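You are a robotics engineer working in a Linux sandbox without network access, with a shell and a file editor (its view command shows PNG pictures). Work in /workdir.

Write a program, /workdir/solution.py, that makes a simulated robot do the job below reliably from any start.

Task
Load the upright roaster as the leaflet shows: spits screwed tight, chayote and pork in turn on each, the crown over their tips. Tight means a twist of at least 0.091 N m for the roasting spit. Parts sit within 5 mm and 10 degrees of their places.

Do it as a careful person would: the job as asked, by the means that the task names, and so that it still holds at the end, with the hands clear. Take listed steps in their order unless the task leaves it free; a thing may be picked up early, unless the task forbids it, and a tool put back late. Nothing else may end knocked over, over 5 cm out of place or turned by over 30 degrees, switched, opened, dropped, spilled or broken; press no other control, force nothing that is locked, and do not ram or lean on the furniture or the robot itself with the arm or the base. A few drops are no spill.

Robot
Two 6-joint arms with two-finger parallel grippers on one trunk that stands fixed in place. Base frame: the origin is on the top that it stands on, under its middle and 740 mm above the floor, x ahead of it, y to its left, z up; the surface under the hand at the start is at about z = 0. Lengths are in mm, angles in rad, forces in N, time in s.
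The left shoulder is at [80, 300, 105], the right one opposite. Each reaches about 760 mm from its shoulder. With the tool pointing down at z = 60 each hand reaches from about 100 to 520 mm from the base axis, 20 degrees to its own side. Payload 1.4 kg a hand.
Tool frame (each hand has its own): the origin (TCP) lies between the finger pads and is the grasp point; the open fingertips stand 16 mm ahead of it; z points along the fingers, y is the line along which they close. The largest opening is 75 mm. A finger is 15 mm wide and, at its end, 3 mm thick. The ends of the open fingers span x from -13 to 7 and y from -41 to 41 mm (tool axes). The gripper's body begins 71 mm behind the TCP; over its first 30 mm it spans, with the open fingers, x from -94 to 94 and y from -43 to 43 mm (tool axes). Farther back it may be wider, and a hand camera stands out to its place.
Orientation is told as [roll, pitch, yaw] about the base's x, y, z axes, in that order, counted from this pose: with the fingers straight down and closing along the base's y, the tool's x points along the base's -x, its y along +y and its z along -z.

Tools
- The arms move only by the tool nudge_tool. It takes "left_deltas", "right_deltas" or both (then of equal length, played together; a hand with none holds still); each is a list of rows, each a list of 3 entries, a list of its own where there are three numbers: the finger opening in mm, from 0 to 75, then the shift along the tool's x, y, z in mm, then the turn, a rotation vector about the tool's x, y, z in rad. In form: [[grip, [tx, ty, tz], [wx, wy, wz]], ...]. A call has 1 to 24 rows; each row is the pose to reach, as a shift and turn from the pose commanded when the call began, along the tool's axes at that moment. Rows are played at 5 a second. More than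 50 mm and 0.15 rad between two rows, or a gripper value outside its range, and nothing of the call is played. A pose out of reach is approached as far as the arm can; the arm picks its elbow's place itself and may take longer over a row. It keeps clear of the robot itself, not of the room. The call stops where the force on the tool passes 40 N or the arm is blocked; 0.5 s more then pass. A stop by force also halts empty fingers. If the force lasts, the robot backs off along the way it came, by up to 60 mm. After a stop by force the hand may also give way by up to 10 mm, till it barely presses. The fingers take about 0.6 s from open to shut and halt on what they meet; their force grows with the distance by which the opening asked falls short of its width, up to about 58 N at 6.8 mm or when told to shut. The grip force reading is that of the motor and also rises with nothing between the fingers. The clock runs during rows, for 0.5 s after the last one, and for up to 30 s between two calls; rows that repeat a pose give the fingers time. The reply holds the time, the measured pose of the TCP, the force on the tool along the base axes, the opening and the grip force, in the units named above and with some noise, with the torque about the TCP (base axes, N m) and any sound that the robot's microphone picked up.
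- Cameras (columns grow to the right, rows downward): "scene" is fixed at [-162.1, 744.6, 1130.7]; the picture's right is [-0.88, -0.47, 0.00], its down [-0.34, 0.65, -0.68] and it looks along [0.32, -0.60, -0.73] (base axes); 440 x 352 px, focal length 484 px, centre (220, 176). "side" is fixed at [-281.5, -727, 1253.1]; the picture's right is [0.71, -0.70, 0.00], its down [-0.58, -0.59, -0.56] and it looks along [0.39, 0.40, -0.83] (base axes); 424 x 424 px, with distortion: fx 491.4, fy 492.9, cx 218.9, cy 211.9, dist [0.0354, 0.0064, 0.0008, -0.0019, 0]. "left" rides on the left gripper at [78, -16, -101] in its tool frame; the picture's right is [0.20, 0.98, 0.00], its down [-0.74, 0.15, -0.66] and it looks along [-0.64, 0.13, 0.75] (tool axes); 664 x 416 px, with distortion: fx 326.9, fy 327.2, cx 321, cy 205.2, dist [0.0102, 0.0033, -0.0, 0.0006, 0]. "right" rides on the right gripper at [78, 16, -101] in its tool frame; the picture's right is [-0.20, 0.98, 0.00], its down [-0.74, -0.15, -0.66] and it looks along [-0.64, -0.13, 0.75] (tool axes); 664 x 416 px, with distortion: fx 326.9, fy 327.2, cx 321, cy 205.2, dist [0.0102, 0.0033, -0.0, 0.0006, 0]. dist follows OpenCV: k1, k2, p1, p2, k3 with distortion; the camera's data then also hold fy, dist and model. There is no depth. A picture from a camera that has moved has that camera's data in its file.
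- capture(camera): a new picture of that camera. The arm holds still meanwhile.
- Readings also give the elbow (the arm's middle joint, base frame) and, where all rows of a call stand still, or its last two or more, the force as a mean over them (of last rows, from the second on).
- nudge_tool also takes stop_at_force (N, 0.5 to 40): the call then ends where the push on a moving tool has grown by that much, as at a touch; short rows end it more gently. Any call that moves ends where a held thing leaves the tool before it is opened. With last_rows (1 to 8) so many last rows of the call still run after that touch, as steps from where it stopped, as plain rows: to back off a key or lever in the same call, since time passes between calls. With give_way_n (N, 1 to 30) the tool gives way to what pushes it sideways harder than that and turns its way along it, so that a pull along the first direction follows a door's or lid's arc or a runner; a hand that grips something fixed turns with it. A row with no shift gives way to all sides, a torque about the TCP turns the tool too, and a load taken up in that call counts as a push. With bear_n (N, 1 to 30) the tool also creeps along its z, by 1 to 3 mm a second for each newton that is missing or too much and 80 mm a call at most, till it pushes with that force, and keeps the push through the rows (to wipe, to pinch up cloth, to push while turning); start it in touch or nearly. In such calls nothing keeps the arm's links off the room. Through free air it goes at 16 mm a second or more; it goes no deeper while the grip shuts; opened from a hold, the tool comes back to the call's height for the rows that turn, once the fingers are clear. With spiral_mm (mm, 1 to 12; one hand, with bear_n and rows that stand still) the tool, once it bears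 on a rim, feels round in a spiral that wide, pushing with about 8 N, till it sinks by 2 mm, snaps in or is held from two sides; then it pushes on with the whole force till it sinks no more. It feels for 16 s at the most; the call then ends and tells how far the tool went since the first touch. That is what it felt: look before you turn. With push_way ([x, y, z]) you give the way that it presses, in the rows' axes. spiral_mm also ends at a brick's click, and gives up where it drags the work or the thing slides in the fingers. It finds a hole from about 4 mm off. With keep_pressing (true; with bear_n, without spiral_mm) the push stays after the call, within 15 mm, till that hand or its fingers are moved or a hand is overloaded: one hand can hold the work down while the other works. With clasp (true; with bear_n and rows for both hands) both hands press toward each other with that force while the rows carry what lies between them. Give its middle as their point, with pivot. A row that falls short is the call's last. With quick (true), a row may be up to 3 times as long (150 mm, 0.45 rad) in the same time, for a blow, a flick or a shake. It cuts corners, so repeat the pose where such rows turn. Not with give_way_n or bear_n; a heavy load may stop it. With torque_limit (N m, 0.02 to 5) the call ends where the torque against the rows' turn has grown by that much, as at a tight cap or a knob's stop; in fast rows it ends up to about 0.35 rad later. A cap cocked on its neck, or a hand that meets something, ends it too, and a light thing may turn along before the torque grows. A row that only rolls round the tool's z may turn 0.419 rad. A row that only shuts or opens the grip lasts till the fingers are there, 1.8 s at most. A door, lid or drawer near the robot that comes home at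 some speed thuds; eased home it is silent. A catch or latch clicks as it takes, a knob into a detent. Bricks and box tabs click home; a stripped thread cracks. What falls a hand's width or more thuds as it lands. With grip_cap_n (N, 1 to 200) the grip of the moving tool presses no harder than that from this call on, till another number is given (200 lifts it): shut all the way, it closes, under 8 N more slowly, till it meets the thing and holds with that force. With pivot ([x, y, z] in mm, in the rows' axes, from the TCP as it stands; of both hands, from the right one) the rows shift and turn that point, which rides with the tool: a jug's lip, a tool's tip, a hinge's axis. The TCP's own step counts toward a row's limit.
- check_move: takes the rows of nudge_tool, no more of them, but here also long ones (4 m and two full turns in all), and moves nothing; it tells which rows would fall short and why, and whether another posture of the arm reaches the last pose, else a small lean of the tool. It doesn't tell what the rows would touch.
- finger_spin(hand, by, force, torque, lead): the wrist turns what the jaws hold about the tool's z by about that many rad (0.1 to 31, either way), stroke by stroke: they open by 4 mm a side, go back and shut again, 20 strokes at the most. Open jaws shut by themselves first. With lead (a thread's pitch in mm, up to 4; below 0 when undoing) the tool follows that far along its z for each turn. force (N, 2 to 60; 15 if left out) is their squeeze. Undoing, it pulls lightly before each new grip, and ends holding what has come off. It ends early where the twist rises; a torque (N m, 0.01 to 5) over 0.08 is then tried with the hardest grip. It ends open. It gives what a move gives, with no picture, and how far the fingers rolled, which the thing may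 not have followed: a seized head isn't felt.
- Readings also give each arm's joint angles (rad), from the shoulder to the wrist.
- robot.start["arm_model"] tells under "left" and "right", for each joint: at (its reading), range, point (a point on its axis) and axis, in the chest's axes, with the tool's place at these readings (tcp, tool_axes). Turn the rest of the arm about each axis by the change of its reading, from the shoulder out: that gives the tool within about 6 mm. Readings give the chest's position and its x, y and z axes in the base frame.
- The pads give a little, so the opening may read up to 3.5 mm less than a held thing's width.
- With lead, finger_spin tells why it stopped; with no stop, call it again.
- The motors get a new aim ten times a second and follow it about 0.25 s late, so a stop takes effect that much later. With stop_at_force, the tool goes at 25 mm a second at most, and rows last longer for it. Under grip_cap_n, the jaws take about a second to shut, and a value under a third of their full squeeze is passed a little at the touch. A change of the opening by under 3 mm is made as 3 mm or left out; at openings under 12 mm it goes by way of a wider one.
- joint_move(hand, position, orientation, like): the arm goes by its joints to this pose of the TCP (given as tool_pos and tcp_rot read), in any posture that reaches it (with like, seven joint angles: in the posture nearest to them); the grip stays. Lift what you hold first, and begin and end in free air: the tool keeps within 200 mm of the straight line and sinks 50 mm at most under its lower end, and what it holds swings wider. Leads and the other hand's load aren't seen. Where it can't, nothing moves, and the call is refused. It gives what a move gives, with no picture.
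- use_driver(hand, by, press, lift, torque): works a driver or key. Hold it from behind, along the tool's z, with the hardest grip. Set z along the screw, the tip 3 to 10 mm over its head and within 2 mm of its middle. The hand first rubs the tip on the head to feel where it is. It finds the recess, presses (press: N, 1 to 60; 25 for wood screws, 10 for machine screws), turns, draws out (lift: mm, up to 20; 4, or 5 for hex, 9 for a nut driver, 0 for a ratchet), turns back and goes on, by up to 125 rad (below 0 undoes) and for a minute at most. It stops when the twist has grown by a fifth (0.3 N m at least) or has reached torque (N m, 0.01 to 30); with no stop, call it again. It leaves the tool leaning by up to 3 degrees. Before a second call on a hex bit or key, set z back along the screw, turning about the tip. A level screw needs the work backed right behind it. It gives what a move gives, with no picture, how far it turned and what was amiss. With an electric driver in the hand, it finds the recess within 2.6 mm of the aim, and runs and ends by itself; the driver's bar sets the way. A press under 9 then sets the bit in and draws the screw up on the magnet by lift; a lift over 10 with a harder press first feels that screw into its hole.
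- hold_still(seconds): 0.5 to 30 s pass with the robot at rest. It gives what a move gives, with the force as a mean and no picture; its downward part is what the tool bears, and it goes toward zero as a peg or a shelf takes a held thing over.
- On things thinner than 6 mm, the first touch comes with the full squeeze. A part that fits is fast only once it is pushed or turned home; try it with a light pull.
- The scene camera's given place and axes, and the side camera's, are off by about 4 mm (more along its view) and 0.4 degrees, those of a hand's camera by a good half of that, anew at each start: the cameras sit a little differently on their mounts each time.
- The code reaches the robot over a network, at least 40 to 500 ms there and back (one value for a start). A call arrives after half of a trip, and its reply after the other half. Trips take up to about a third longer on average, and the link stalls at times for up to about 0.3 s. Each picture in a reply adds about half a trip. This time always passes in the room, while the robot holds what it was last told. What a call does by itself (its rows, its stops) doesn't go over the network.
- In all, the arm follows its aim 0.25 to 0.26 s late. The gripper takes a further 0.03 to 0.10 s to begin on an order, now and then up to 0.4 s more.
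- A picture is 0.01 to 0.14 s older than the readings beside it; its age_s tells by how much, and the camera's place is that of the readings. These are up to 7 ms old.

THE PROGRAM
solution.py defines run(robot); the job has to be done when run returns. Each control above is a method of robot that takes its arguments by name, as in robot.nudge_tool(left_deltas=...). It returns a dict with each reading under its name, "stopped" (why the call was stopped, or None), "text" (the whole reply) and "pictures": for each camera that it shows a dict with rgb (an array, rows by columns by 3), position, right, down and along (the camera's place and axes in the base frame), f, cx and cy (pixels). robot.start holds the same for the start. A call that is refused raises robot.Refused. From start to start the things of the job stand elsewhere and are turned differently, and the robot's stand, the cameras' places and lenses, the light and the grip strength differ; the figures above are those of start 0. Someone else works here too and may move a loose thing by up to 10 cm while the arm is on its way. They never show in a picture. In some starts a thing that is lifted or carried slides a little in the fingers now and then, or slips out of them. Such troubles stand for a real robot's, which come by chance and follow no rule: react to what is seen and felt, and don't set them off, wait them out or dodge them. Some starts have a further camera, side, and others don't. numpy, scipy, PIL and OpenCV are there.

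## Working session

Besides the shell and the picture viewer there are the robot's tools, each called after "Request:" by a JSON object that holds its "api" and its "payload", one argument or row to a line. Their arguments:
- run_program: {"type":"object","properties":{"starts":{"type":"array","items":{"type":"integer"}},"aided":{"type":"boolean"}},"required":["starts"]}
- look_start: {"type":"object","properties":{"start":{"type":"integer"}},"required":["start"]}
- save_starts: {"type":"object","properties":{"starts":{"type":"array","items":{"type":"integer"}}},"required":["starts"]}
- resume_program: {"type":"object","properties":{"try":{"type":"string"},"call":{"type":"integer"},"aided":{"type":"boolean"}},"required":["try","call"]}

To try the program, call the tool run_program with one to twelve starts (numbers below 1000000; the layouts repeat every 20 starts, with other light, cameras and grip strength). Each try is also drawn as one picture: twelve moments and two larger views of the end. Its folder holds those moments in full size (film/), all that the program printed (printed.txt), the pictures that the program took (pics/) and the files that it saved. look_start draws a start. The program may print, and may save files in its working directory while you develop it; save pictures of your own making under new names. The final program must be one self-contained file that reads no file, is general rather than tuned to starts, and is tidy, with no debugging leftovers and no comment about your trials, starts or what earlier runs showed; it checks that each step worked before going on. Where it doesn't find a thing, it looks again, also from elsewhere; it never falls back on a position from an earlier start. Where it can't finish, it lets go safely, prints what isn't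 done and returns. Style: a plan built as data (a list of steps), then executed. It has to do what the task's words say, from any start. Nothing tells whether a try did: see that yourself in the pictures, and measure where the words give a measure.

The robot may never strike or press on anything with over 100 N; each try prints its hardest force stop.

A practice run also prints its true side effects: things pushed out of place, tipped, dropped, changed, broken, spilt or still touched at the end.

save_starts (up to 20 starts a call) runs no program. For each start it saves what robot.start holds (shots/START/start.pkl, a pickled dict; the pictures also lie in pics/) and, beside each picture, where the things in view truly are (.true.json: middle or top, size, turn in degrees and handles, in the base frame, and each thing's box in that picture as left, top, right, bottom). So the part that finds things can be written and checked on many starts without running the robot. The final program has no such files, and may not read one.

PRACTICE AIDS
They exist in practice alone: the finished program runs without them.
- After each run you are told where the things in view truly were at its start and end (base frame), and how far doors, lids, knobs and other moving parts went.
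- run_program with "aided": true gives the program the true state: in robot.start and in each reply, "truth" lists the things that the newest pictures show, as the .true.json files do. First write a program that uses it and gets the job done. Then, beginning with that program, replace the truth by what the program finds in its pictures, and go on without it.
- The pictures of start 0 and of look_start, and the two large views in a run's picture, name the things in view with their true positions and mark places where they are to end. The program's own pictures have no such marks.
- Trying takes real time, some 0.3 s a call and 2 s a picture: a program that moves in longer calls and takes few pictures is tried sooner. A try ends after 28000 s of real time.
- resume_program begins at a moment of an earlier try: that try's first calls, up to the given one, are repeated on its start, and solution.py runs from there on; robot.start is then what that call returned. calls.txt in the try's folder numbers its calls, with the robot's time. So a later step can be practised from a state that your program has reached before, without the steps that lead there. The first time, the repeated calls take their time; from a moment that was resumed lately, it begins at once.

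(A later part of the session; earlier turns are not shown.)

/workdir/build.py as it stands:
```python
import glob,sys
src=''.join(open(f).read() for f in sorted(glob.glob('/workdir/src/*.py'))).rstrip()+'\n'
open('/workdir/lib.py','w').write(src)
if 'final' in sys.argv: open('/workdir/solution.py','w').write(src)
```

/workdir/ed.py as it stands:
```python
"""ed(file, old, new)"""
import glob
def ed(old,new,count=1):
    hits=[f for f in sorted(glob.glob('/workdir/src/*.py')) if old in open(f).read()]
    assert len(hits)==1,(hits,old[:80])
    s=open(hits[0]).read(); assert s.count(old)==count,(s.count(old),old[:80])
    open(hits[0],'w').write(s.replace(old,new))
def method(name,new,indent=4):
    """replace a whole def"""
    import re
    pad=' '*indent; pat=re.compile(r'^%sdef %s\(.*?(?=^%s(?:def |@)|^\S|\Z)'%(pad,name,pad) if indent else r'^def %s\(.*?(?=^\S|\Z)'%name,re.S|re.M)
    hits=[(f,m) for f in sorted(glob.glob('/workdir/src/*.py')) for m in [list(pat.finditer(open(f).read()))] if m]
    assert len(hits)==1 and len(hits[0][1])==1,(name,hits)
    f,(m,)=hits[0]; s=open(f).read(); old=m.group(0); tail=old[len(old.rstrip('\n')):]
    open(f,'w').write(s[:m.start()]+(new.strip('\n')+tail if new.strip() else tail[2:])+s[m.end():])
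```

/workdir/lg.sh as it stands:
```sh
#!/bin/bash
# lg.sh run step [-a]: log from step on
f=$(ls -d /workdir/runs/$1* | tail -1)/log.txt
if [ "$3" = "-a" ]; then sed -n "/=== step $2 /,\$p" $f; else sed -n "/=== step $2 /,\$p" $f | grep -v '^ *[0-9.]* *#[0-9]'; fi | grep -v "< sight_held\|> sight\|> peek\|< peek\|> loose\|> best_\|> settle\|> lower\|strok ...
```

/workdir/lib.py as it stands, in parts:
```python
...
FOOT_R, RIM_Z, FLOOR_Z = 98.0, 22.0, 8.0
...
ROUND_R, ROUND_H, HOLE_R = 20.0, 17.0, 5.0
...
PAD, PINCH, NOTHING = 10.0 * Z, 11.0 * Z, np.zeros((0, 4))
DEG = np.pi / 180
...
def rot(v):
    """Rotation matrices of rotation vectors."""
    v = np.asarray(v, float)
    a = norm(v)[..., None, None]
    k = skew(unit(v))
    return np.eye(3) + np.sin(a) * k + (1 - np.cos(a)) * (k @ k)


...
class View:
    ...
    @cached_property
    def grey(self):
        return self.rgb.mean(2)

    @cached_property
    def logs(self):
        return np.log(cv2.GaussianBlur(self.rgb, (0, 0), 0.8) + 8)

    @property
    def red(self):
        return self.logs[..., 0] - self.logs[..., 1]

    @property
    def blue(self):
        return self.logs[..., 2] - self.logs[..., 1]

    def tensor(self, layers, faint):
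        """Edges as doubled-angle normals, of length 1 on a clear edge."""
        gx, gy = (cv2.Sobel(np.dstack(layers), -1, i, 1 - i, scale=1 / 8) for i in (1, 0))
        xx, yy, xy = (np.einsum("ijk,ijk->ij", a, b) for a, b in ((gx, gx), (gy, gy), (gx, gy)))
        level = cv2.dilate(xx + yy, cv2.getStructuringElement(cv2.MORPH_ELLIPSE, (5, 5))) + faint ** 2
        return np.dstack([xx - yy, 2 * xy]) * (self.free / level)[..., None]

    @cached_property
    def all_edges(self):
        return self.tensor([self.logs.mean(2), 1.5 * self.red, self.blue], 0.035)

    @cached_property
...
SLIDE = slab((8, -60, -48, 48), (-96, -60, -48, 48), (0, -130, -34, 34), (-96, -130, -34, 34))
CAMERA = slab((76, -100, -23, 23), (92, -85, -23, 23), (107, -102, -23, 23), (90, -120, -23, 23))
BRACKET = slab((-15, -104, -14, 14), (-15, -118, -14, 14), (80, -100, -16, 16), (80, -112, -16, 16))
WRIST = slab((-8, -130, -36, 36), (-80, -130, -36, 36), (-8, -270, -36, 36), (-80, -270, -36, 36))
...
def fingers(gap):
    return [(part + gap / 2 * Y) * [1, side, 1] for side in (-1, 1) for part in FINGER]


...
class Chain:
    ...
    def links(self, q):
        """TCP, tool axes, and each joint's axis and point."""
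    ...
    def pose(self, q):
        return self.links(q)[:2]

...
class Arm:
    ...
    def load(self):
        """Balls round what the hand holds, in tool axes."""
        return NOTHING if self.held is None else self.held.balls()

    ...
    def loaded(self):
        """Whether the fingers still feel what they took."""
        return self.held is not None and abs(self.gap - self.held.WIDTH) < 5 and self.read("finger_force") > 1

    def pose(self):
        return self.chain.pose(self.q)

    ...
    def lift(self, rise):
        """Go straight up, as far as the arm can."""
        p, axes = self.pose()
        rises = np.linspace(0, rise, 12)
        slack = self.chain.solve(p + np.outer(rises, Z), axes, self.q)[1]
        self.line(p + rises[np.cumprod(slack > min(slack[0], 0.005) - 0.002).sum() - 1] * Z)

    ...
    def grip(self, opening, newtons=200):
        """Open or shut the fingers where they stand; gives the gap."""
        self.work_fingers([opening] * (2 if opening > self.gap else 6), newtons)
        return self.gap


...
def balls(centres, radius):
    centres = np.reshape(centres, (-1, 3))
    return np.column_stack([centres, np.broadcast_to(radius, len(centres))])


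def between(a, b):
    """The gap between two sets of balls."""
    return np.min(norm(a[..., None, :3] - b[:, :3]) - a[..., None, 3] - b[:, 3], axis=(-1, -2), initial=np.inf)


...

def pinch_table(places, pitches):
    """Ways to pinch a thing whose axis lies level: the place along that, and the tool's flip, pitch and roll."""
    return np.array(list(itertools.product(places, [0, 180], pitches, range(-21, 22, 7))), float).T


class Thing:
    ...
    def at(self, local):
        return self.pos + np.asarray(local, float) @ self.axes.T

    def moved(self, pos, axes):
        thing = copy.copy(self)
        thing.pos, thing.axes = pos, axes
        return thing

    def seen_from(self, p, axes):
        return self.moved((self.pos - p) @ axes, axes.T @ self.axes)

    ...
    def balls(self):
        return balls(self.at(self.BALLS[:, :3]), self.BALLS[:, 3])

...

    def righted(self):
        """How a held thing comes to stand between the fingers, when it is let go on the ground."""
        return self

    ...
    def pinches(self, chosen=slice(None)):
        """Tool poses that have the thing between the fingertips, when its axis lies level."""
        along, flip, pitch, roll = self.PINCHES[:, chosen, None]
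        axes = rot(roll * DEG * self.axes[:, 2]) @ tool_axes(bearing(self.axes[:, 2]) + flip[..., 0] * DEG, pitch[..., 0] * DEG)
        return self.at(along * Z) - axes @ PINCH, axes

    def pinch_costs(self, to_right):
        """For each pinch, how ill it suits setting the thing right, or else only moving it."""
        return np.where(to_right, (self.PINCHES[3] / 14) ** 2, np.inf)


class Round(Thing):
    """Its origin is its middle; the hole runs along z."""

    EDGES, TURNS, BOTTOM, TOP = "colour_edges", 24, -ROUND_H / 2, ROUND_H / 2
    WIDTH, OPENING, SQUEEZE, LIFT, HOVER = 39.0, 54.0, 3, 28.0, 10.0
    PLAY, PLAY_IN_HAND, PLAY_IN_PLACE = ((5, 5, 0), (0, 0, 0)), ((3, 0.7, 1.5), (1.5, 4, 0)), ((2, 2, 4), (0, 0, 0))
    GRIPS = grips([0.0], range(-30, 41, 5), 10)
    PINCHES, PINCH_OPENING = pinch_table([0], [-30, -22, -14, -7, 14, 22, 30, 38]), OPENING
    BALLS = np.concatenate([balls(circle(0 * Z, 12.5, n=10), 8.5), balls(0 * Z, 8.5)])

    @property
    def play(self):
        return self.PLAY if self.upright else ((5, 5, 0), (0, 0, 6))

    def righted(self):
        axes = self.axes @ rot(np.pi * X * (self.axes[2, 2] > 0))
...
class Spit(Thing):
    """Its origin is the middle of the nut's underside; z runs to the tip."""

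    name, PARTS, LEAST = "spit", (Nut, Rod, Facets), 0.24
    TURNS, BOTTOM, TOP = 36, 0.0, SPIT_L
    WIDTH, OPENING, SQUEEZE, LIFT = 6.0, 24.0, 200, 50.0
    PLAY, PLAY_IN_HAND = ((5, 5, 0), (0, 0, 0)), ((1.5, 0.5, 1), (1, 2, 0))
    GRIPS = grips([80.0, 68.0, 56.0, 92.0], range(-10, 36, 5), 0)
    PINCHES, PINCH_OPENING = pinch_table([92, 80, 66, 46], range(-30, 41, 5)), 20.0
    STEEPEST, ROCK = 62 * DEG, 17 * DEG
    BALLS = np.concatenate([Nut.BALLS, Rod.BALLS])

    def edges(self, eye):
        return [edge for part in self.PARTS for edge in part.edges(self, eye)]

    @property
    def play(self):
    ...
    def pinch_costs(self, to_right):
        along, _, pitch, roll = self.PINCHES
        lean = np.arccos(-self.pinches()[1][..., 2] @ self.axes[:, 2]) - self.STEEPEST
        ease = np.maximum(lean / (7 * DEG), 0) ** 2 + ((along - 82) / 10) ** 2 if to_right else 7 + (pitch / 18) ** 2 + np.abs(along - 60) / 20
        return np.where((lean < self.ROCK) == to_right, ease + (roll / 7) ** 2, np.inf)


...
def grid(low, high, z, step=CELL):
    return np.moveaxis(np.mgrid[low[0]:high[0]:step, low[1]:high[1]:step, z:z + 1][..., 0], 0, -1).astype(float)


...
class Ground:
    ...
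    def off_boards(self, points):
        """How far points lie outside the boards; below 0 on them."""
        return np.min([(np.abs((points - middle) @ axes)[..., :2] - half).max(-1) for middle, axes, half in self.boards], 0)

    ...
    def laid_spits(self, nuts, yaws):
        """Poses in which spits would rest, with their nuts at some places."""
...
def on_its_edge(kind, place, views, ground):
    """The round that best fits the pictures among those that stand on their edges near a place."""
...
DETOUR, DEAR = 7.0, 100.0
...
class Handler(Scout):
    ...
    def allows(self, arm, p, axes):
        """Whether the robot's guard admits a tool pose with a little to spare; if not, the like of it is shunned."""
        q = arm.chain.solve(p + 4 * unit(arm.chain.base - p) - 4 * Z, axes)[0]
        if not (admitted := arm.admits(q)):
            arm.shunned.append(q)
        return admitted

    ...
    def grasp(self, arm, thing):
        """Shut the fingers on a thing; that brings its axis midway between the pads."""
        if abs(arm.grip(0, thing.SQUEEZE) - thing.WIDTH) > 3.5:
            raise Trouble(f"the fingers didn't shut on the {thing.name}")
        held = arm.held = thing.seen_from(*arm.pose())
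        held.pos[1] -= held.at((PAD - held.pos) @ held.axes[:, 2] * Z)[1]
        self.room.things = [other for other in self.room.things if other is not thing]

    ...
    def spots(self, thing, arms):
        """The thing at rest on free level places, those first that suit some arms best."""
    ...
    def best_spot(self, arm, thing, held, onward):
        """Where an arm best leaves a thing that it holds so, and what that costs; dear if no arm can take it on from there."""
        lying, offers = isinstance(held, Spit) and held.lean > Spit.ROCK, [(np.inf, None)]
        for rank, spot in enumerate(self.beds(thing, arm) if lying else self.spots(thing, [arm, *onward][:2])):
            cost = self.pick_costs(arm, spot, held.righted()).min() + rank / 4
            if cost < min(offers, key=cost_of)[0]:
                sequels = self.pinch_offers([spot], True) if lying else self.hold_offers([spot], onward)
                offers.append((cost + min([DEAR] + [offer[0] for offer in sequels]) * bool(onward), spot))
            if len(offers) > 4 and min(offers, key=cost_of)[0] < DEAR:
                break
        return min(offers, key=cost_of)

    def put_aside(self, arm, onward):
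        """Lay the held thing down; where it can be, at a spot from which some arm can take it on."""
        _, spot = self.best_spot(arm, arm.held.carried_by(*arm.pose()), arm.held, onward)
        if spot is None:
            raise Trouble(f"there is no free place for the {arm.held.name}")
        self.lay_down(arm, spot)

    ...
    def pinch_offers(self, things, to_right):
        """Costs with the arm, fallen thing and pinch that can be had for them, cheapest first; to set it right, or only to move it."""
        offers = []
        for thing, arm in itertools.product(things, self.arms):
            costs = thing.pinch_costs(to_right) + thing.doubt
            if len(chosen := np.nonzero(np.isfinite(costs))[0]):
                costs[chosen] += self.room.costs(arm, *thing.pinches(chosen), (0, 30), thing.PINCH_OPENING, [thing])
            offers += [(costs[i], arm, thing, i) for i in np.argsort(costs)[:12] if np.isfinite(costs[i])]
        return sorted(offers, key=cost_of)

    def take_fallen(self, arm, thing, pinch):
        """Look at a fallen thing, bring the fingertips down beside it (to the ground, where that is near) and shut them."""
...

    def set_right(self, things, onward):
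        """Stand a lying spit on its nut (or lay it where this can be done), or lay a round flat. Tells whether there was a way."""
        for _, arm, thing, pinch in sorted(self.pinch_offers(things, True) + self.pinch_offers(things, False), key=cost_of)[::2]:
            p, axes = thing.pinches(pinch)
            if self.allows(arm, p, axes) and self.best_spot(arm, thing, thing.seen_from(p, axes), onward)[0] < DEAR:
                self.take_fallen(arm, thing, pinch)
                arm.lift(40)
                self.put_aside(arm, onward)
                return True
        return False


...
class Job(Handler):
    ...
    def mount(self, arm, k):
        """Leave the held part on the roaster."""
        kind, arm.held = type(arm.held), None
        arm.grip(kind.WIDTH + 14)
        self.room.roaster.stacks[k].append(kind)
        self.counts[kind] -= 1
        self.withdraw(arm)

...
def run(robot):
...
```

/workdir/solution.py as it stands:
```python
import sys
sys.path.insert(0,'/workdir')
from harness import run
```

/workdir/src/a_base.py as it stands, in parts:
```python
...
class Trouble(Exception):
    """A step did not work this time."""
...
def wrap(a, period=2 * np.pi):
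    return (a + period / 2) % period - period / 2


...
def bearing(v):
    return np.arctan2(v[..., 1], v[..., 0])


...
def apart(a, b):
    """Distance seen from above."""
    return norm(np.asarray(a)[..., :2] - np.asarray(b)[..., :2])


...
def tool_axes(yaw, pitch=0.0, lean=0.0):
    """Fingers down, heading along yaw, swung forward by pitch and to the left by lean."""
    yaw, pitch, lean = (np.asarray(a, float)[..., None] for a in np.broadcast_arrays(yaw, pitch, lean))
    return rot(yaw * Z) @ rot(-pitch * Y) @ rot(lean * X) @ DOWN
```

```bash
cd /workdir && python3 - <<'EOF'
from harness import *
out=pickle.load(open('guard91.pkl','rb'))
i,job,truth=pickle.load(open('runs/051_start91/ck_1135.pkl','rb'))
rows=[]
for n,yaw,pitch,lean,q,g,t in out:
    arm=job.arms[n=='right']; p,axes,_,j=arm.chain.links(q)
    parts=fingers(54)+[SLIDE,WRIST]+[x@rot(arm.side*11.6*DEG*Z) for x in (CAMERA,BRACKET)]
    W=[p+x@axes.T for x in parts]; d=[apart(w,0*Z).min() for w in W]; k=int(np.argmin(d))
    fore=apart(np.linspace(j[2],j[3],10),0*Z).min()
    rows.append((min(d),n[0],yaw,pitch,lean,'NO' if 'no clear' in t else 'ok','J6' if 'joint 6' in t else '',k,W[k][np.argmin(apart(W[k],0*Z))].round(),round(fore),round(apart(W[6],0*Z).min()),round(g[1])))
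for r in sorted(rows,key=lambda r:r[0]): print('%.0f'%r[0],*r[1:])
EOF
```

```text
66 r 60 -15 -20 ok  5 [ 66.  -9. 242.] 121 199 0
68 r 0 30 -20 NO  5 [-12. -67. 242.] 125 116 28
72 r 90 -30 0 NO  5 [ 71.  13. 223.] 118 213 -1
72 r 180 0 20 NO  5 [ 27. -67. 272.] 127 240 26
73 l 330 30 -20 NO  5 [ 69. -25. 242.] 87 85 1
80 r 330 15 -20 NO J6 6 [ 43. -68.  82.] 190 80 35
80 r 120 -15 0 NO  5 [ 63. -49. 271.] 121 266 7
83 l 0 15 -20 NO  5 [ 50. -67. 265.] 92 149 6
83 r 0 15 -20 NO  5 [ 50. -67. 265.] 161 114 30
91 r 150 -15 0 NO  5 [ -5. -91. 271.] 143 263 18
94 r 120 -15 20 NO  5 [ 87. -37. 266.] 139 261 32
94 r 30 0 -20 ok  5 [ 49. -80. 272.] 159 167 37
94 r 30 15 -20 ok  5 [ 53. -78. 284.] 154 179 26
97 l 330 15 -20 NO  6 [ 12. -96.  94.] 110 97 25
98 r 330 0 -20 NO J6 6 [ 60. -78. 111.] 240 98 35
102 r 150 0 20 NO  4 [ 64. -80. 141.] 143 280 35
113 l 330 0 -20 NO  6 [  32. -108.  126.] 131 113 46
113 r 30 30 -20 NO  5 [  -7. -113.  278.] 158 188 11
115 r 150 0 0 NO  1 [  50. -103.   75.] 187 292 13
115 r 90 -15 20 NO  3 [ 76. -86.  63.] 199 258 -3
116 r 30 -15 -20 ok  5 [105. -48. 261.] 178 153 44
116 r 180 15 20 NO  5 [ 95. -67. 284.] 157 259 25
116 r 0 0 -20 ok  6 [  23. -114.  129.] 198 116 31
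117 r 330 0 0 NO J6 6 [  42. -109.  133.] 261 117 13
118 r 150 15 20 NO  1 [ 69. -96.  77.] 192 303 36
119 r 300 0 -20 NO J6 6 [ 85. -83. 127.] 271 119 14
122 r 0 -15 -20 ok  6 [  34. -117.  134.] 233 122 33
124 r 330 -15 -20 NO J6 6 [ 84. -91. 134.] 274 124 36
126 r 90 0 20 NO  3 [  76. -101.   90.] 224 288 -2
128 r 120 0 20 NO  3 [  60. -113.  103.] 181 294 27
130 r 120 0 0 NO  1 [  82. -100.   75.] 179 297 6
133 l 0 0 -20 NO  5 [115. -67. 272.] 120 149 35
134 r 150 30 20 NO  1 [  84. -104.   97.] 241 319 36
138 r 60 -30 0 ok  3 [122. -64.  40.] 189 195 0
144 r 330 -15 0 NO J6 6 [  71. -125.  155.] 295 144 13
144 r 180 -30 0 NO  1 [  -4. -144.   20.] 181 225 0
147 r 120 15 20 NO  1 [ 104. -104.   86.] 228 322 19
149 r 300 -15 -20 NO J6 6 [ 101. -110.  151.] 298 149 13
150 r 150 30 0 NO  1 [  85. -123.  116.] 266 334 13
153 r 0 0 0 NO  6 [   7. -153.  133.] 247 153 12
156 l 0 -15 -20 NO  6 [  49. -148.  161.] 145 156 50
158 r 0 -15 0 ok  6 [  39. -153.  155.] 273 158 17
167 r 120 30 20 NO  1 [ 114. -121.  105.] 272 343 16
171 r 30 -15 0 ok  3 [  88. -147.   85.] 237 191 21
171 r 0 -30 0 ok  6 [  77. -153.  168.] 286 171 22
172 r 30 0 0 ok  3 [  73. -156.   99.] 226 201 14
172 r 30 -30 0 ok  3 [ 102. -139.   81.] 247 184 21
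177 r 330 -30 0 NO J6 6 [ 103. -144.  168.] 303 177 15
196 r 0 -15 20 ok  2 [ 102. -167.   27.] 302 198 7
```

```bash
cd /workdir && cat > e9.py <<'EOF'
from ed import *
ed('''def pinch_table(places, pitches):
    """Ways to pinch a thing whose axis lies level: the place along that, and the tool's flip, pitch and roll."""
    return np.array(list(itertools.product(places, [0, 180], pitches, range(-21, 22, 7))), float).T''','''def pinch_table(places, yaws, pitches):
    """Ways to pinch a thing whose axis lies level: the place along that, and the tool's yaw, pitch and roll."""
    return np.array(list(itertools.product(places, yaws, pitches, range(-21, 22, 7))), float).T''')
ed('pinch_table([0], [-30,','pinch_table([0], [0, 180, -14, 14, 166, 194], [-30,')
ed('pinch_table([92, 80, 66, 46], range','pinch_table([92, 80, 66, 46], [0, 180], range')
ed('''        along, flip, pitch, roll = self.PINCHES[:, chosen, None]
        axes = rot(roll * DEG * self.axes[:, 2]) @ tool_axes(bearing(self.axes[:, 2]) + flip[..., 0] * DEG, pitch[..., 0] * DEG)''','''        along, yaw, pitch, roll = self.PINCHES[:, chosen, None]
        axes = rot(roll * DEG * self.axes[:, 2]) @ tool_axes(bearing(self.axes[:, 2]) + yaw[..., 0] * DEG, pitch[..., 0] * DEG)''')
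ed('''        return np.where(to_right, (self.PINCHES[3] / 14) ** 2, np.inf)''','''        _, yaw, _, roll = self.PINCHES
        return np.where(to_right, (wrap(yaw, 180) / 10) ** 2 + (roll / 14) ** 2, np.inf)''')
ed('''            costs = thing.pinch_costs(to_right) + thing.doubt
''','''            costs = thing.pinch_costs(to_right) + thing.doubt
''')
method('set_right','''    def set_right(self, things, onward):
        """Stand a lying spit on its nut (or lay it where this can be done), or lay a round flat. Tells whether there was a way."""
        for _, arm, thing, pinch in sorted(self.pinch_offers(things, True) + self.pinch_offers(things, False), key=cost_of)[::2]:
            p, axes = thing.pinches(pinch)
            if self.allows(arm, p, axes) and self.best_spot(arm, thing, thing.seen_from(p, axes), onward)[0] < DEAR:
                self.take_fallen(arm, thing, pinch)
                arm.lift(40)
                self.put_aside(arm, onward)
                return True
        return False
''')
ed("np.argsort(costs)[:12] if","np.argsort(costs)[:thing.OFFERS] if") if False else None
EOF
python3 e9.py && python3 build.py && echo '{"stock":1,"resume":["051_start91",1135]}' > cfg.json
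```

```text
(no output)
```

Request:
{"api": "resume_program", "payload": {
  "try": "051_start91",
  "call": 1135,
  "aided": true
}}

```text
start 91: the program ran to its end; ended at 1976 s after 135 calls; force stops 0; side effects: none; picture: runs/055_start91/film.png
truly, at the start (base frame, mm): roaster foot middle [344.0, -45.0, 11.0], turned -90.0 degrees; chayote round middle [165.0, 272.0, 9.0], turned 57.0 degrees; pork round middle [244.0, -203.0, 19.0], turned 176.0 degrees; chayote round middle [254.0, 337.0, 19.0], turned 175.0 degrees; pork round middle [327.0, -278.0, 19.0], turned -78.0 degrees; chayote round middle [233.0, 266.0, 19.0], turned -6.0 degrees; pork round middle [164.0, -231.0, 9.0], turned -33.0 degrees; chayote round middle [320.0, 262.0, 19.0], turned 12.0 degrees; pork round middle [346.0, -350.0, 19.0], turned 120.0 degrees; chayote round middle [178.0, 139.0, 9.0], turned -35.0 degrees; pork round middle [161.0, -323.0, 9.0], turned 45.0 degrees; chayote round middle [252.0, 136.0, 19.0], turned 104.0 degrees; pork round middle [421.0, -446.0, 19.0], turned -48.0 degrees; roaster crown middle [443.0, -285.0, 25.0], turned 92.0 degrees; roasting spit middle [514.0, 330.0, 14.0], turned 160.0 degrees; roasting spit middle [396.0, 273.0, 20.0], turned -165.0 degrees
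truly, at the end (base frame, mm): roaster foot middle [345.0, -45.0, 11.0], turned -89.0 degrees; chayote round middle [321.0, -92.0, 73.0], turned 162.0 degrees; pork round middle [321.0, -91.0, 56.0], turned 177.0 degrees; chayote round middle [396.0, -45.0, 73.0], turned 47.0 degrees; pork round middle [319.0, -1.0, 56.0], turned -122.0 degrees; chayote round middle [318.0, -1.0, 73.0], turned -156.0 degrees; pork round middle [109.0, -185.0, 20.0], turned 22.0 degrees; chayote round middle [319.0, -1.0, 39.0], turned 59.0 degrees; pork round middle [399.0, -45.0, 56.0], turned -117.0 degrees; chayote round middle [398.0, -45.0, 39.0], turned -19.0 degrees; pork round middle [320.0, -1.0, 90.0], turned -86.0 degrees; chayote round middle [320.0, -90.0, 39.0], turned 75.0 degrees; pork round middle [396.0, -45.0, 90.0], turned 13.0 degrees; roaster crown middle [443.0, -285.0, 25.0], turned 92.0 degrees; roasting spit middle [318.0, 0.0, 64.0], turned -62.0 degrees; roasting spit middle [397.0, -44.0, 64.0], turned 38.0 degrees
put a pork round on spit 3 (layer 4): the fingers didn't shut on the pork round
put a pork round on spit 3 (layer 4): no hand can fetch a pork round
put a pork round on spit 3 (layer 4): no hand can fetch a pork round
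put a pork round on spit 3 (layer 4): no hand can fetch a pork round
put a pork round on spit 3 (layer 4): no hand can fetch a pork round
put a pork round on spit 3 (layer 4): no hand can fetch a pork round
put a pork round on spit 3 (layer 4): no hand can fetch a pork round
put a pork round on spit 3 (layer 4): no hand can fetch a pork round
FAILED at 18 put a pork round on spit 3 (layer 4)
end t=1955 cpu=13 mem=160
```

```bash
cd /workdir && cat > e9.py <<'EOF'
from ed import *
ed('[0, 180, -14, 14, 166, 194]','[0, 90, 180, 270]')
ed('''        return np.where(to_right, (wrap(yaw, 180) / 10) ** 2 + (roll / 14) ** 2, np.inf)''','''        return np.where((yaw % 180 == 0) == to_right, (roll / 14) ** 2 + (0 if to_right else 7), np.inf)''')
ed('''    def righted(self):
        """How a held thing comes''','''    @property
    def width(self):
        """The gap between the fingers, for a held thing."""
        return self.WIDTH

    @property
    def unwieldy(self):
        """Whether a thing is so held that the hand can't set it right."""
        return False

    def righted(self):
        """How a held thing comes''')
ed('''    def righted(self):
        axes = self.axes @ rot(np.pi * X''','''    @property
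    def width(self):
        return ROUND_H if self.unwieldy else self.WIDTH

    @property
    def unwieldy(self):
        return abs(self.axes[1, 2]) > 0.7

    def righted(self):
        if self.unwieldy:
            return self
        axes = self.axes @ rot(np.pi * X''')
ed('''    def righted(self):
        if self.lean > self.ROCK:
''','''    @property
    def unwieldy(self):
        return self.lean > self.ROCK

    def righted(self):
        if self.unwieldy:
''')
ed('abs(self.gap - self.held.WIDTH) < 5','abs(self.gap - self.held.width) < 5')
ed('''        if abs(arm.grip(0, thing.SQUEEZE) - thing.WIDTH) > 3.5:
            raise Trouble(f"the fingers didn't shut on the {thing.name}")
        held = arm.held = thing.seen_from(*arm.pose())
        held.pos[1] -= held.at((PAD - held.pos) @ held.axes[:, 2] * Z)[1]
''','''        gap, held = arm.grip(0, thing.SQUEEZE), thing.seen_from(*arm.pose())
        if abs(gap - held.width) > 3.5:
            raise Trouble(f"the fingers didn't shut on the {thing.name}")
        held.pos[1] -= held.at((PAD - held.pos) @ held.axes[:, 2] * Z)[1]
        arm.held = held
''')
ed('''        lying, offers = isinstance(held, Spit) and held.lean > Spit.ROCK, [(np.inf, None)]
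        for rank, spot in enumerate(self.beds(thing, arm) if lying else self.spots(thing, [arm, *onward][:2])):
''','''        offers = [(np.inf, None)]
        for rank, spot in enumerate(self.beds(thing, arm) if held.unwieldy else self.spots(thing, [arm, *onward][:2])):
''')
ed('''self.pinch_offers([spot], True) if lying else''','''self.pinch_offers([spot], True) if held.unwieldy else''')
method('beds','''    def beds(self, thing, arm):
        """A lying spit, or a round on its edge, at free level places; those first that suit an arm best."""
        if isinstance(thing, Round):
            turns = rot(np.outer(np.arange(8) * 45 * DEG, Z)) @ rot(90 * DEG * Y)
            return (thing.moved(spot.pos + (ROUND_R + spot.BOTTOM) * Z, axes) for spot in self.spots(thing, [arm]) for axes in turns)
        ground = self.room.ground
        nuts = grid([190, ground.middle - 450], [420, ground.middle + 450], 0, 25).reshape(-1, 3)
        pos, axes = ground.laid_spits(np.repeat(nuts, 12, 0), np.tile(np.arange(12) * 30 * DEG, len(nuts)))
        points = pos[:, None] + np.arange(-10, 131, 20)[:, None] * axes[:, None, :, 2]
        effort = ((apart(points[:, [1, 5]], arm.chain.base) - 300) ** 2).sum(1)
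        effort[(np.abs(np.sign(ground.off_boards(points)).sum(1)) < 8) | (apart(points, ground.foot.pos).min(1) < FOOT_R + 30)] = np.inf
        clutter = self.room.clutter([thing])
        beds = (thing.moved(pos[i], axes[i]) for i in np.argsort(effort) if np.isfinite(effort[i]) and between(balls(points[i], 26), clutter) > 0)
        return itertools.islice(beds, 60)
''')
ed('"""Stand a lying spit on its nut (or lay it where this can be done), or lay a round flat. Tells whether there was a way."""','"""Stand a spit on its nut or lay a round flat; failing that, move one to where this can be done. Tells whether there was a way."""')
ed("arm.grip(kind.WIDTH + 14)","arm.grip(kind.WIDTH + 14)")
EOF
python3 e9.py && python3 build.py
```

```text
(no output)
```

Request:
{"api": "resume_program", "payload": {
  "try": "051_start91",
  "call": 1135,
  "aided": true
}}

```text
start 91: the program ran to its end; ended at 2232 s after 345 calls; force stops 0; side effects: none; picture: runs/056_start91/film.png
truly, at the start (base frame, mm): roaster foot middle [344.0, -45.0, 11.0], turned -90.0 degrees; chayote round middle [165.0, 272.0, 9.0], turned 57.0 degrees; pork round middle [244.0, -203.0, 19.0], turned 176.0 degrees; chayote round middle [254.0, 337.0, 19.0], turned 175.0 degrees; pork round middle [327.0, -278.0, 19.0], turned -78.0 degrees; chayote round middle [233.0, 266.0, 19.0], turned -6.0 degrees; pork round middle [164.0, -231.0, 9.0], turned -33.0 degrees; chayote round middle [320.0, 262.0, 19.0], turned 12.0 degrees; pork round middle [346.0, -350.0, 19.0], turned 120.0 degrees; chayote round middle [178.0, 139.0, 9.0], turned -35.0 degrees; pork round middle [161.0, -323.0, 9.0], turned 45.0 degrees; chayote round middle [252.0, 136.0, 19.0],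 turned 104.0 degrees; pork round middle [421.0, -446.0, 19.0], turned -48.0 degrees; roaster crown middle [443.0, -285.0, 25.0], turned 92.0 degrees; roasting spit middle [514.0, 330.0, 14.0], turned 160.0 degrees; roasting spit middle [396.0, 273.0, 20.0], turned -165.0 degrees
truly, at the end (base frame, mm): roaster foot middle [344.0, -43.0, 11.0], turned -90.0 degrees; chayote round middle [319.0, -89.0, 72.0], turned 161.0 degrees; pork round middle [320.0, -88.0, 55.0], turned 176.0 degrees; chayote round middle [396.0, -44.0, 72.0], turned 46.0 degrees; pork round middle [319.0, 1.0, 55.0], turned -123.0 degrees; chayote round middle [318.0, 1.0, 72.0], turned -156.0 degrees; pork round middle [319.0, -89.0, 89.0], turned -51.0 degrees; chayote round middle [319.0, 1.0, 39.0], turned 58.0 degrees; pork round middle [398.0, -44.0, 55.0], turned -118.0 degrees; chayote round middle [397.0, -44.0, 39.0], turned -20.0 degrees; pork round middle [320.0, 1.0, 89.0], turned -86.0 degrees; chayote round middle [319.0, -88.0, 39.0], turned 74.0 degrees; pork round middle [396.0, -44.0, 89.0], turned 13.0 degrees; roaster crown middle [339.0, -54.0, 113.0], turned 150.0 degrees; roasting spit middle [396.0, -43.0, 64.0], turned 37.0 degrees; roasting spit middle [319.0, -88.0, 64.0], turned 122.0 degrees
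put a pork round on spit 3 (layer 4): the fingers didn't shut on the pork round
put a pork round on spit 3 (layer 4): the right hand was stopped: stopped in row 5 (right hand): the arm was blocked; the commanded pose is now the measured one
end t=2232 cpu=33 mem=281
```

```bash
cd /workdir && W=170 ./lg.sh 056_start91 18 | sed -n '/stock pork/,$p' | grep -v "bring_closer\|look_round None\|recover None" | head -70; grep -B6 -A3 "was blocked" runs/056_start91/log.txt | cut -c1-200 | head -14
```

```text
1918.8 stock pork @[109.2 -193.8 17.8] tilt89 yaw163 share 0.56 vs truth [0.2 -0.8 -2.2] tilt90 yaw72
1918.8 > slip_on Pork 2
1918.8 > fetch Pork 2
1918.8 > set_right [pork @[109.2 -193.8 17.8] tilt89 yaw163] {right,left}
1918.8 < best_spot [2.91,pork @[190. -13. 8.5] tilt0 yaw0]
1918.8 > take_fallen right pork @[109.2 -193.8 17.8] tilt89 yaw163 123
1918.8 > examine right pork @[109.2 -193.8 17.8] tilt89 yaw163 [113.5 -193.8 68.] arr
1933.1 fit 1182_002_pork pork @[105.9 -197.6 17.8] tilt89 yaw162 moved [-3.3 -3.8 0.] turn [0. 0. -1.5] share 0.63 vs truth [-3.1 -4.6 -2.2] tilt90 yaw72
1933.1 < take_fallen TROUBLE no clear way for the right hand
1933.1 < set_right TROUBLE no clear way for the right hand
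1933.1 > set_right [pork @[105.9 -197.6 17.8] tilt89 yaw162] {right,left}
1933.1 < best_spot [1.81,pork @[170. -53. 20.] tilt90 yaw45]
1933.1 > take_fallen right pork @[105.9 -197.6 17.8] tilt89 yaw162 172
1933.1 > examine right pork @[105.9 -197.6 17.8] tilt89 yaw162 [108. -191.4 66.6] arr
1942.5 fit 1200_003_pork pork @[107.8 -198.9 17.8] tilt89 yaw161 moved [1.9 -1.2 0.] turn [0. -0. -0.2] share 0.63 vs truth [-1.2 -5.9 -2.2] tilt90 yaw72
1942.5 < take_fallen TROUBLE no clear way for the right hand
1942.5 < set_right TROUBLE no clear way for the right hand
1942.5 > set_right [pork @[107.8 -198.9 17.8] tilt89 yaw161] {right,left}
1942.5 < best_spot [1.84,pork @[170. -53. 20.] tilt90 yaw45]
1942.5 > take_fallen right pork @[107.8 -198.9 17.8] tilt89 yaw161 172
1942.5 > examine right pork @[107.8 -198.9 17.8] tilt89 yaw161 [109.9 -192.6 66.6] arr
1951.0 fit 1218_004_pork pork @[104.7 -197.4 17.8] tilt89 yaw162 moved [-3.2 1.4 0.] turn [-0. 0. 0.8] share 0.69 vs truth [-4.3 -4.4 -2.2] tilt90 yaw72
1951.0 < take_fallen TROUBLE no clear way for the right hand
1951.0 < set_right TROUBLE no clear way for the right hand
1951.0 > set_right [pork @[104.7 -197.4 17.8] tilt89 yaw162] {right,left}
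1951.0 < best_spot [1.91,pork @[170. -53. 20.] tilt90 yaw45]
1951.0 > take_fallen right pork @[104.7 -197.4 17.8] tilt89 yaw162 172
1951.0 > examine right pork @[104.7 -197.4 17.8] tilt89 yaw162 [106.7 -191.1 66.6] arr
1960.5 < examine TROUBLE the right hand was stopped: STOP 5 (right hand): the arm was blocked
1960.5 < take_fallen TROUBLE the right hand was stopped: STOP 5 (right hand): the arm was blocked
1960.5 < set_right TROUBLE the right hand was stopped: STOP 5 (right hand): the arm was blocked
1960.5 < fetch TROUBLE the right hand was stopped: STOP 5 (right hand): the arm was blocked
1960.5 < slip_on TROUBLE the right hand was stopped: STOP 5 (right hand): the arm was blocked
1960.5 > recover
1963.0 > look_round [104.7 -197.4 0.]
1987.4 > restock [view1243,view1247,view1251] [104.7 -197.4 0.] 130.00
1987.4 stock pork @[109. -194.7 19.1] tilt90 yaw162 share 0.58 vs truth [-0. -1.7 -0.9] tilt90 yaw72
1987.4 > slip_on Pork 2
1987.4 > fetch Pork 2
1987.4 > set_right [pork @[109. -194.7 19.1] tilt90 yaw162] {right,left}
1987.4 < best_spot [1.95,pork @[170. -53. 20.] tilt90 yaw45]
1987.4 > take_fallen right pork @[109. -194.7 19.1] tilt90 yaw162 180
1987.4 > examine right pork @[109. -194.7 19.1] tilt90 yaw162 [111. -188.6 68.] arr
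1999.6 fit 1279_005_pork pork @[108.6 -198.4 19.1] tilt90 yaw163 moved [-0.4 -3.7 0.] turn [-0. 0. 0.5] share 0.61 vs truth [-0.4 -5.4 -0.9] tilt90 yaw72
1999.6 < take_fallen TROUBLE no clear way for the right hand
1999.6 < set_right TROUBLE no clear way for the right hand
1999.6 > set_right [pork @[108.6 -198.4 19.1] tilt90 yaw163] {right,left}
1999.6 < best_spot [1.95,pork @[170. -53. 20.] tilt90 yaw45]
1999.6 > take_fallen right pork @[108.6 -198.4 19.1] tilt90 yaw163 171
1999.6 > examine right pork @[108.6 -198.4 19.1] tilt90 yaw163 [110.3 -193.2 68.6] arr
2012.8 fit 1298_006_pork pork @[108.5 -196.2 19.1] tilt90 yaw162 moved [-0.1 2.2 0.] turn [0. 0. -1.] share 0.62 vs truth [-0.5 -3.2 -0.9] tilt90 yaw72
2012.8 < take_fallen TROUBLE no clear way for the right hand
2012.8 < set_right TROUBLE no clear way for the right hand
2012.8 > set_right [pork @[108.5 -196.2 19.1] tilt90 yaw162] {right,left}
2012.8 < best_spot [2.04,pork @[170. -53. 20.] tilt90 yaw45]
2012.8 > take_fallen right pork @[108.5 -196.2 19.1] tilt90 yaw162 180
2012.8 > examine right pork @[108.5 -196.2 19.1] tilt90 yaw162 [110.5 -190.1 68.] arr
2024.9 fit 1316_007_pork pork @[108.1 -196.5 19.1] tilt90 yaw165 moved [-0.4 -0.2 0.] turn [-0. -0. 3.6] share 0.55 vs truth [-0.9 -3.5 -0.9] tilt90 yaw72
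2024.9 < take_fallen TROUBLE no clear way for the right hand
2024.9 < set_right TROUBLE no clear way for the right hand
2024.9 > set_right [pork @[108.1 -196.5 19.1] tilt90 yaw165] {right,left}
2024.9 < best_spot [2.02,pork @[170. -53. 20.] tilt90 yaw45]
2024.9 > take_fallen right pork @[108.1 -196.5 19.1] tilt90 yaw165 172
2024.9 > examine right pork @[108.1 -196.5 19.1] tilt90 yaw165 [109.8 -190.1 67.9] arr
2039.0 fit 1337_008_pork pork @[107.8 -197.4 19.1] tilt90 yaw163 moved [-0.3 -0.9 0.] turn [-0. 0. -2.8] share 0.66 vs truth [-1.2 -4.4 -0.9] tilt90 yaw72
2039.0 < take_fallen TROUBLE no clear way for the right hand
2039.0 < set_right TROUBLE no clear way for the right hand
2039.0 > set_right [pork @[107.8 -197.4 19.1] tilt90 yaw163] {right,left}
2039.0 < best_spot [2.11,pork @[170. -53. 20.] tilt90 yaw45]
2039.0 > take_fallen right pork @[107.8 -197.4 19.1] tilt90 yaw163 180
1951.0    #1221 check 3 1 right hand would fall short: row 1 (row 1: the arm would meet the robot's body; short by 39.0 mm and 1.71 rad; no clear posture reaches the last pose from here)
1951.0    > best_spot right pork @[ 104.7 -197.4   17.8] tilt89 yaw162 pork @[-0.  0. 11.] tilt91 yaw89 {right,left}
1951.0    < best_spot [1.91,pork @[170. -53.  20.] tilt90 yaw45] cpu0.4
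1951.0    > take_fallen right pork @[ 104.7 -197.4   17.8] tilt89 yaw162 172
1951.0     > examine right pork @[ 104.7 -197.4   17.8] tilt89 yaw162 [ 106.7 -191.1   66.6] arr
1951.0      > peek right [ 106.7 -191.1   66.6] arr arr
1959.5       #1236 nudge r 7  p [ 119.2 -177.6   86. ] F [ 1.5  2.2 -0.8] Tz 0.01 gap 74.9 0.0 stopped in row 5 (right hand): the arm was blocked; the commanded pose is now the measured one {'the righ
1960.5       #1237 joint r   p [ 119.  -177.4   85.8] F [0.5 1.3 0.8] Tz 0.01 gap 74.9 0.0  {'the right forearm leant on something, up to 5 N': '', 'stops so far': 1}
1960.5      < peek TROUBLE the right hand was stopped: stopped in row 5 (right hand): the arm was blocked; the commanded pose is now the measured one
1960.5     < examine TROUBLE the right hand was stopped: stopped in row 5 (right hand): the arm was blocked; the commanded pose is now the measured one
1960.5    < take_fallen TROUBLE the right hand was stopped: stopped in row 5 (right hand): the arm was blocked; the commanded pose is now the measured one
1960.5   < set_right TROUBLE the right hand was stopped: stopped in row 5 (right hand): the arm was blocked; the commanded pose is now the measured one
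1960.5  < fetch TROUBLE the right hand was stopped: stopped in row 5 (right hand): the arm was blocked; the commanded pose is now the measured one
1960.5 < slip_on TROUBLE the right hand was stopped: stopped in row 5 (right hand): the arm was blocked; the commanded pose is now the measured one
```

```bash
cd /workdir && sed -n '/^1933.1.*> take_fallen/,/^1951.0.*< take_fallen/p' runs/056_start91/log.txt | grep "#\|fit" | cut -c1-260 | head -20; W=150 ./lg.sh 056_start91 18 | sed -n '/^2039.0 > take_fallen/,/=== step/p' | grep -v "bring_closer\|look_round None\|recover None\|settle" | head -40
```

```text
1942.5       #1199 nudge r 11  p [  94.3 -160.9   65.2] F [-0.5 -2.1 -0.1] Tz -0.03 gap 74.9 0.0  
1942.5       fit fits/1200_003_pork  pork @[ 107.8 -198.9   17.8] tilt89 yaw161 moved [ 1.9 -1.2  0. ] turn [ 0.  -0.  -0.2] share 0.63 vs truth [-1.2 -5.9 -2.2] tilt90 yaw72
1942.5     #1201 check 1 1 right hand would fall short: row 1 (row 1: the arm would meet the robot's body; short by 4.0 mm and 0.052 rad; no clear posture reaches the last pose from here; it does with the tool turned by [0.087, 0.192, -0.157] rad about the bas
1942.5    #1202 check 2 1 right hand would fall short: row 1 (row 1: the arm would meet the robot's body; short by 41.0 mm and 0.768 rad; no clear posture reaches the last pose from here)
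1942.5    #1203 check 3 1 right hand would fall short: row 1 (row 1: the arm would meet the robot's body; short by 42.0 mm and 0.803 rad; no clear posture reaches the last pose from here)
1951.0       #1217 nudge r 7  p [ 133.9 -198.9   77.5] F [-0.7 -0.4  0.5] Tz 0.00 gap 74.9 0.3  
1951.0       fit fits/1218_004_pork  pork @[ 104.7 -197.4   17.8] tilt89 yaw162 moved [-3.2  1.4  0. ] turn [-0.   0.   0.8] share 0.69 vs truth [-4.3 -4.4 -2.2] tilt90 yaw72
1951.0     #1219 check 1 1 right hand would fall short: row 1 (row 1: the arm would meet the robot's body; short by 4.0 mm and 0.122 rad; no clear posture reaches the last pose from here; it does with the tool turned by [0.087, 0.192, -0.157] rad about the bas
2039.0 > take_fallen right pork @[107.8 -197.4 19.1] tilt90 yaw163 180
2039.0 > examine right pork @[107.8 -197.4 19.1] tilt90 yaw163 [109.8 -191.2 68.] arr
2047.4 fit 1356_009_pork pork @[106.8 -196.9 19.1] tilt90 yaw162 moved [-1. 0.5 0.] turn [0. 0. -0.9] share 0.65 vs truth [-2.2 -3.9 -0.9] tilt90 yaw7
2056.0 OFF right [1. 5.9 -2.4] dq [-0.9 -0.4 -0.5 -1.1 -0.9 1.] q [67.8 13.2 121.8 78.9 92. 2.] slack 0.14
2057.2 OFF right [1.6 7.2 -1.5] dq [-1.3 -0.6 -0.8 -1. -1. 1.2] q [67.8 13.2 121.8 78.9 92. 2.] slack 0.14
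2058.5 OFF right [2.2 8.5 -2.1] dq [-1.6 -0.7 -0.9 -1.2 -1.2 1.3] q [67.8 13.2 121.8 78.9 92. 2.] slack 0.14
2059.7 OFF right [2.8 9.8 -2.5] dq [-1.9 -0.8 -1. -1.4 -1.3 1.5] q [67.7 13.2 121.8 79. 92. 2.] slack 0.13
2060.9 OFF right [2.8 11.3 -3.2] dq [-1.9 -0.8 -1.2 -1.7 -1.5 1.7] q [67.7 13.2 121.8 79. 92. 2.] slack 0.13
2062.1 OFF right [2.6 12.4 -3.2] dq [-1.9 -0.9 -1.3 -1.7 -1.6 1.9] q [67.7 13.2 121.8 79. 92. 2.] slack 0.13
2064.1 OFF right [1.9 10. 1.4] dq [-2.1 -1. -1.5 -0.3 -1.7 1.8] q [67.7 15.8 123.6 74.7 91.9 2.] slack 0.23
2067.7 OFF right [2.1 11.2 0.8] dq [-1.7 -1.1 -1.5 -0.5 -1.5 1.7] q [68.1 17.6 124.8 71.5 91.9 2.1] slack 0.28
2067.7 > grasp right pork @[106.8 -196.9 19.1] tilt90 yaw162
2074.4 OFF right [4. 10.9 -4.6] dq [-1.8 -0.9 -0.9 -2.3 -1.1 1.3] q [67. 12.1 120.5 79.9 92.1 1.9] slack 0.10
2074.4 > put_aside right {right,left}
2074.4 < best_spot [2.18,pork @[170. -53. 20.] tilt90 yaw45]
2074.4 > lay_down right pork @[170. -53. 20.] tilt90 yaw45
2082.9 OFF right [12.2 3.3 6.8] dq [-1.7 -1.1 -0.3 -1.2 -0.3 1.4] q [50.5 -3.6 124. 55.1 85.7 104.4] slack 0.26
2085.1 fit 1378_010_pork pork @[169.7 -50.6 45.] tilt89 yaw46 moved [-1.6 -0.3 -0.4] turn [1.6 0.3 1.2] share 0.71 vs truth [-1.3 -1.6 -3.] tilt91 yaw
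2094.6 < let_go pork @[170. -53.9 17.3] tilt90 yaw45
2094.6 < set_right True
2094.6 > set_right [pork @[170. -53.9 20.] tilt90 yaw45] {right,left}
2094.6 < best_spot [4.57,pork @[150. -33. 8.5] tilt0 yaw0]
2094.6 > take_fallen right pork @[170. -53.9 20.] tilt90 yaw45 52
2094.6 > examine right pork @[170. -53.9 20.] tilt90 yaw45 [165.2 -58.7 68.7] arr
2104.3 fit 1392_011_pork pork @[170.9 -49.3 20.] tilt90 yaw44 moved [0.9 4.6 0.] turn [0. 0. -1.4] share 0.52 vs truth [-0.1 1.7 0.] tilt90 yaw-48
2113.0 > grasp right pork @[170.9 -49.3 20.] tilt90 yaw44
2118.1 > put_aside right {right,left}
2118.1 < best_spot [4.64,pork @[190. -53. 8.5] tilt0 yaw0]
2118.1 > lay_down right pork @[190. -53. 8.5] tilt0 yaw0
2124.0 fit 1404_012_pork pork @[191.6 -54.1 37.3] tilt163 yaw117 moved [-0.1 1. -0.2] turn [-2.5 -1.8 -0.1] share 0.63 vs truth [-1.4 -2.1 -0.7] tilt2
2133.6 < let_go pork @[189.9 -54.3 6.8] tilt0 yaw-60
2133.6 < set_right True
2133.6 > take_hold right pork @[189.9 -54.3 8.5] tilt0 yaw0 arr
2133.6 > examine right pork @[189.9 -54.3 8.5] tilt0 yaw0 [190.8 -55.8 46.3] arr
2139.2 fit 1415_013_pork pork @[193.6 -56.4 8.5] tilt0 yaw0 moved [3.7 -2.1 0.] turn [0. 0. 0.] share 0.56 vs truth [-0.4 -0.4 -0.5] tilt0 yaw-6
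2151.5 < lower 0.51
2152.8 > grasp right pork @[193.6 -56.4 10.4] tilt0 yaw0
2155.6 < take_hold [8,8]
2157.4 < fetch right
2157.4 > thread right 2
```

```bash
cd /workdir && echo '{"stock":1}' > cfg.json && python3 build.py final && python3 -c "import solution; print(len(solution.PLAN))" && cp solution.py final_v1.py
```

```text
21
```

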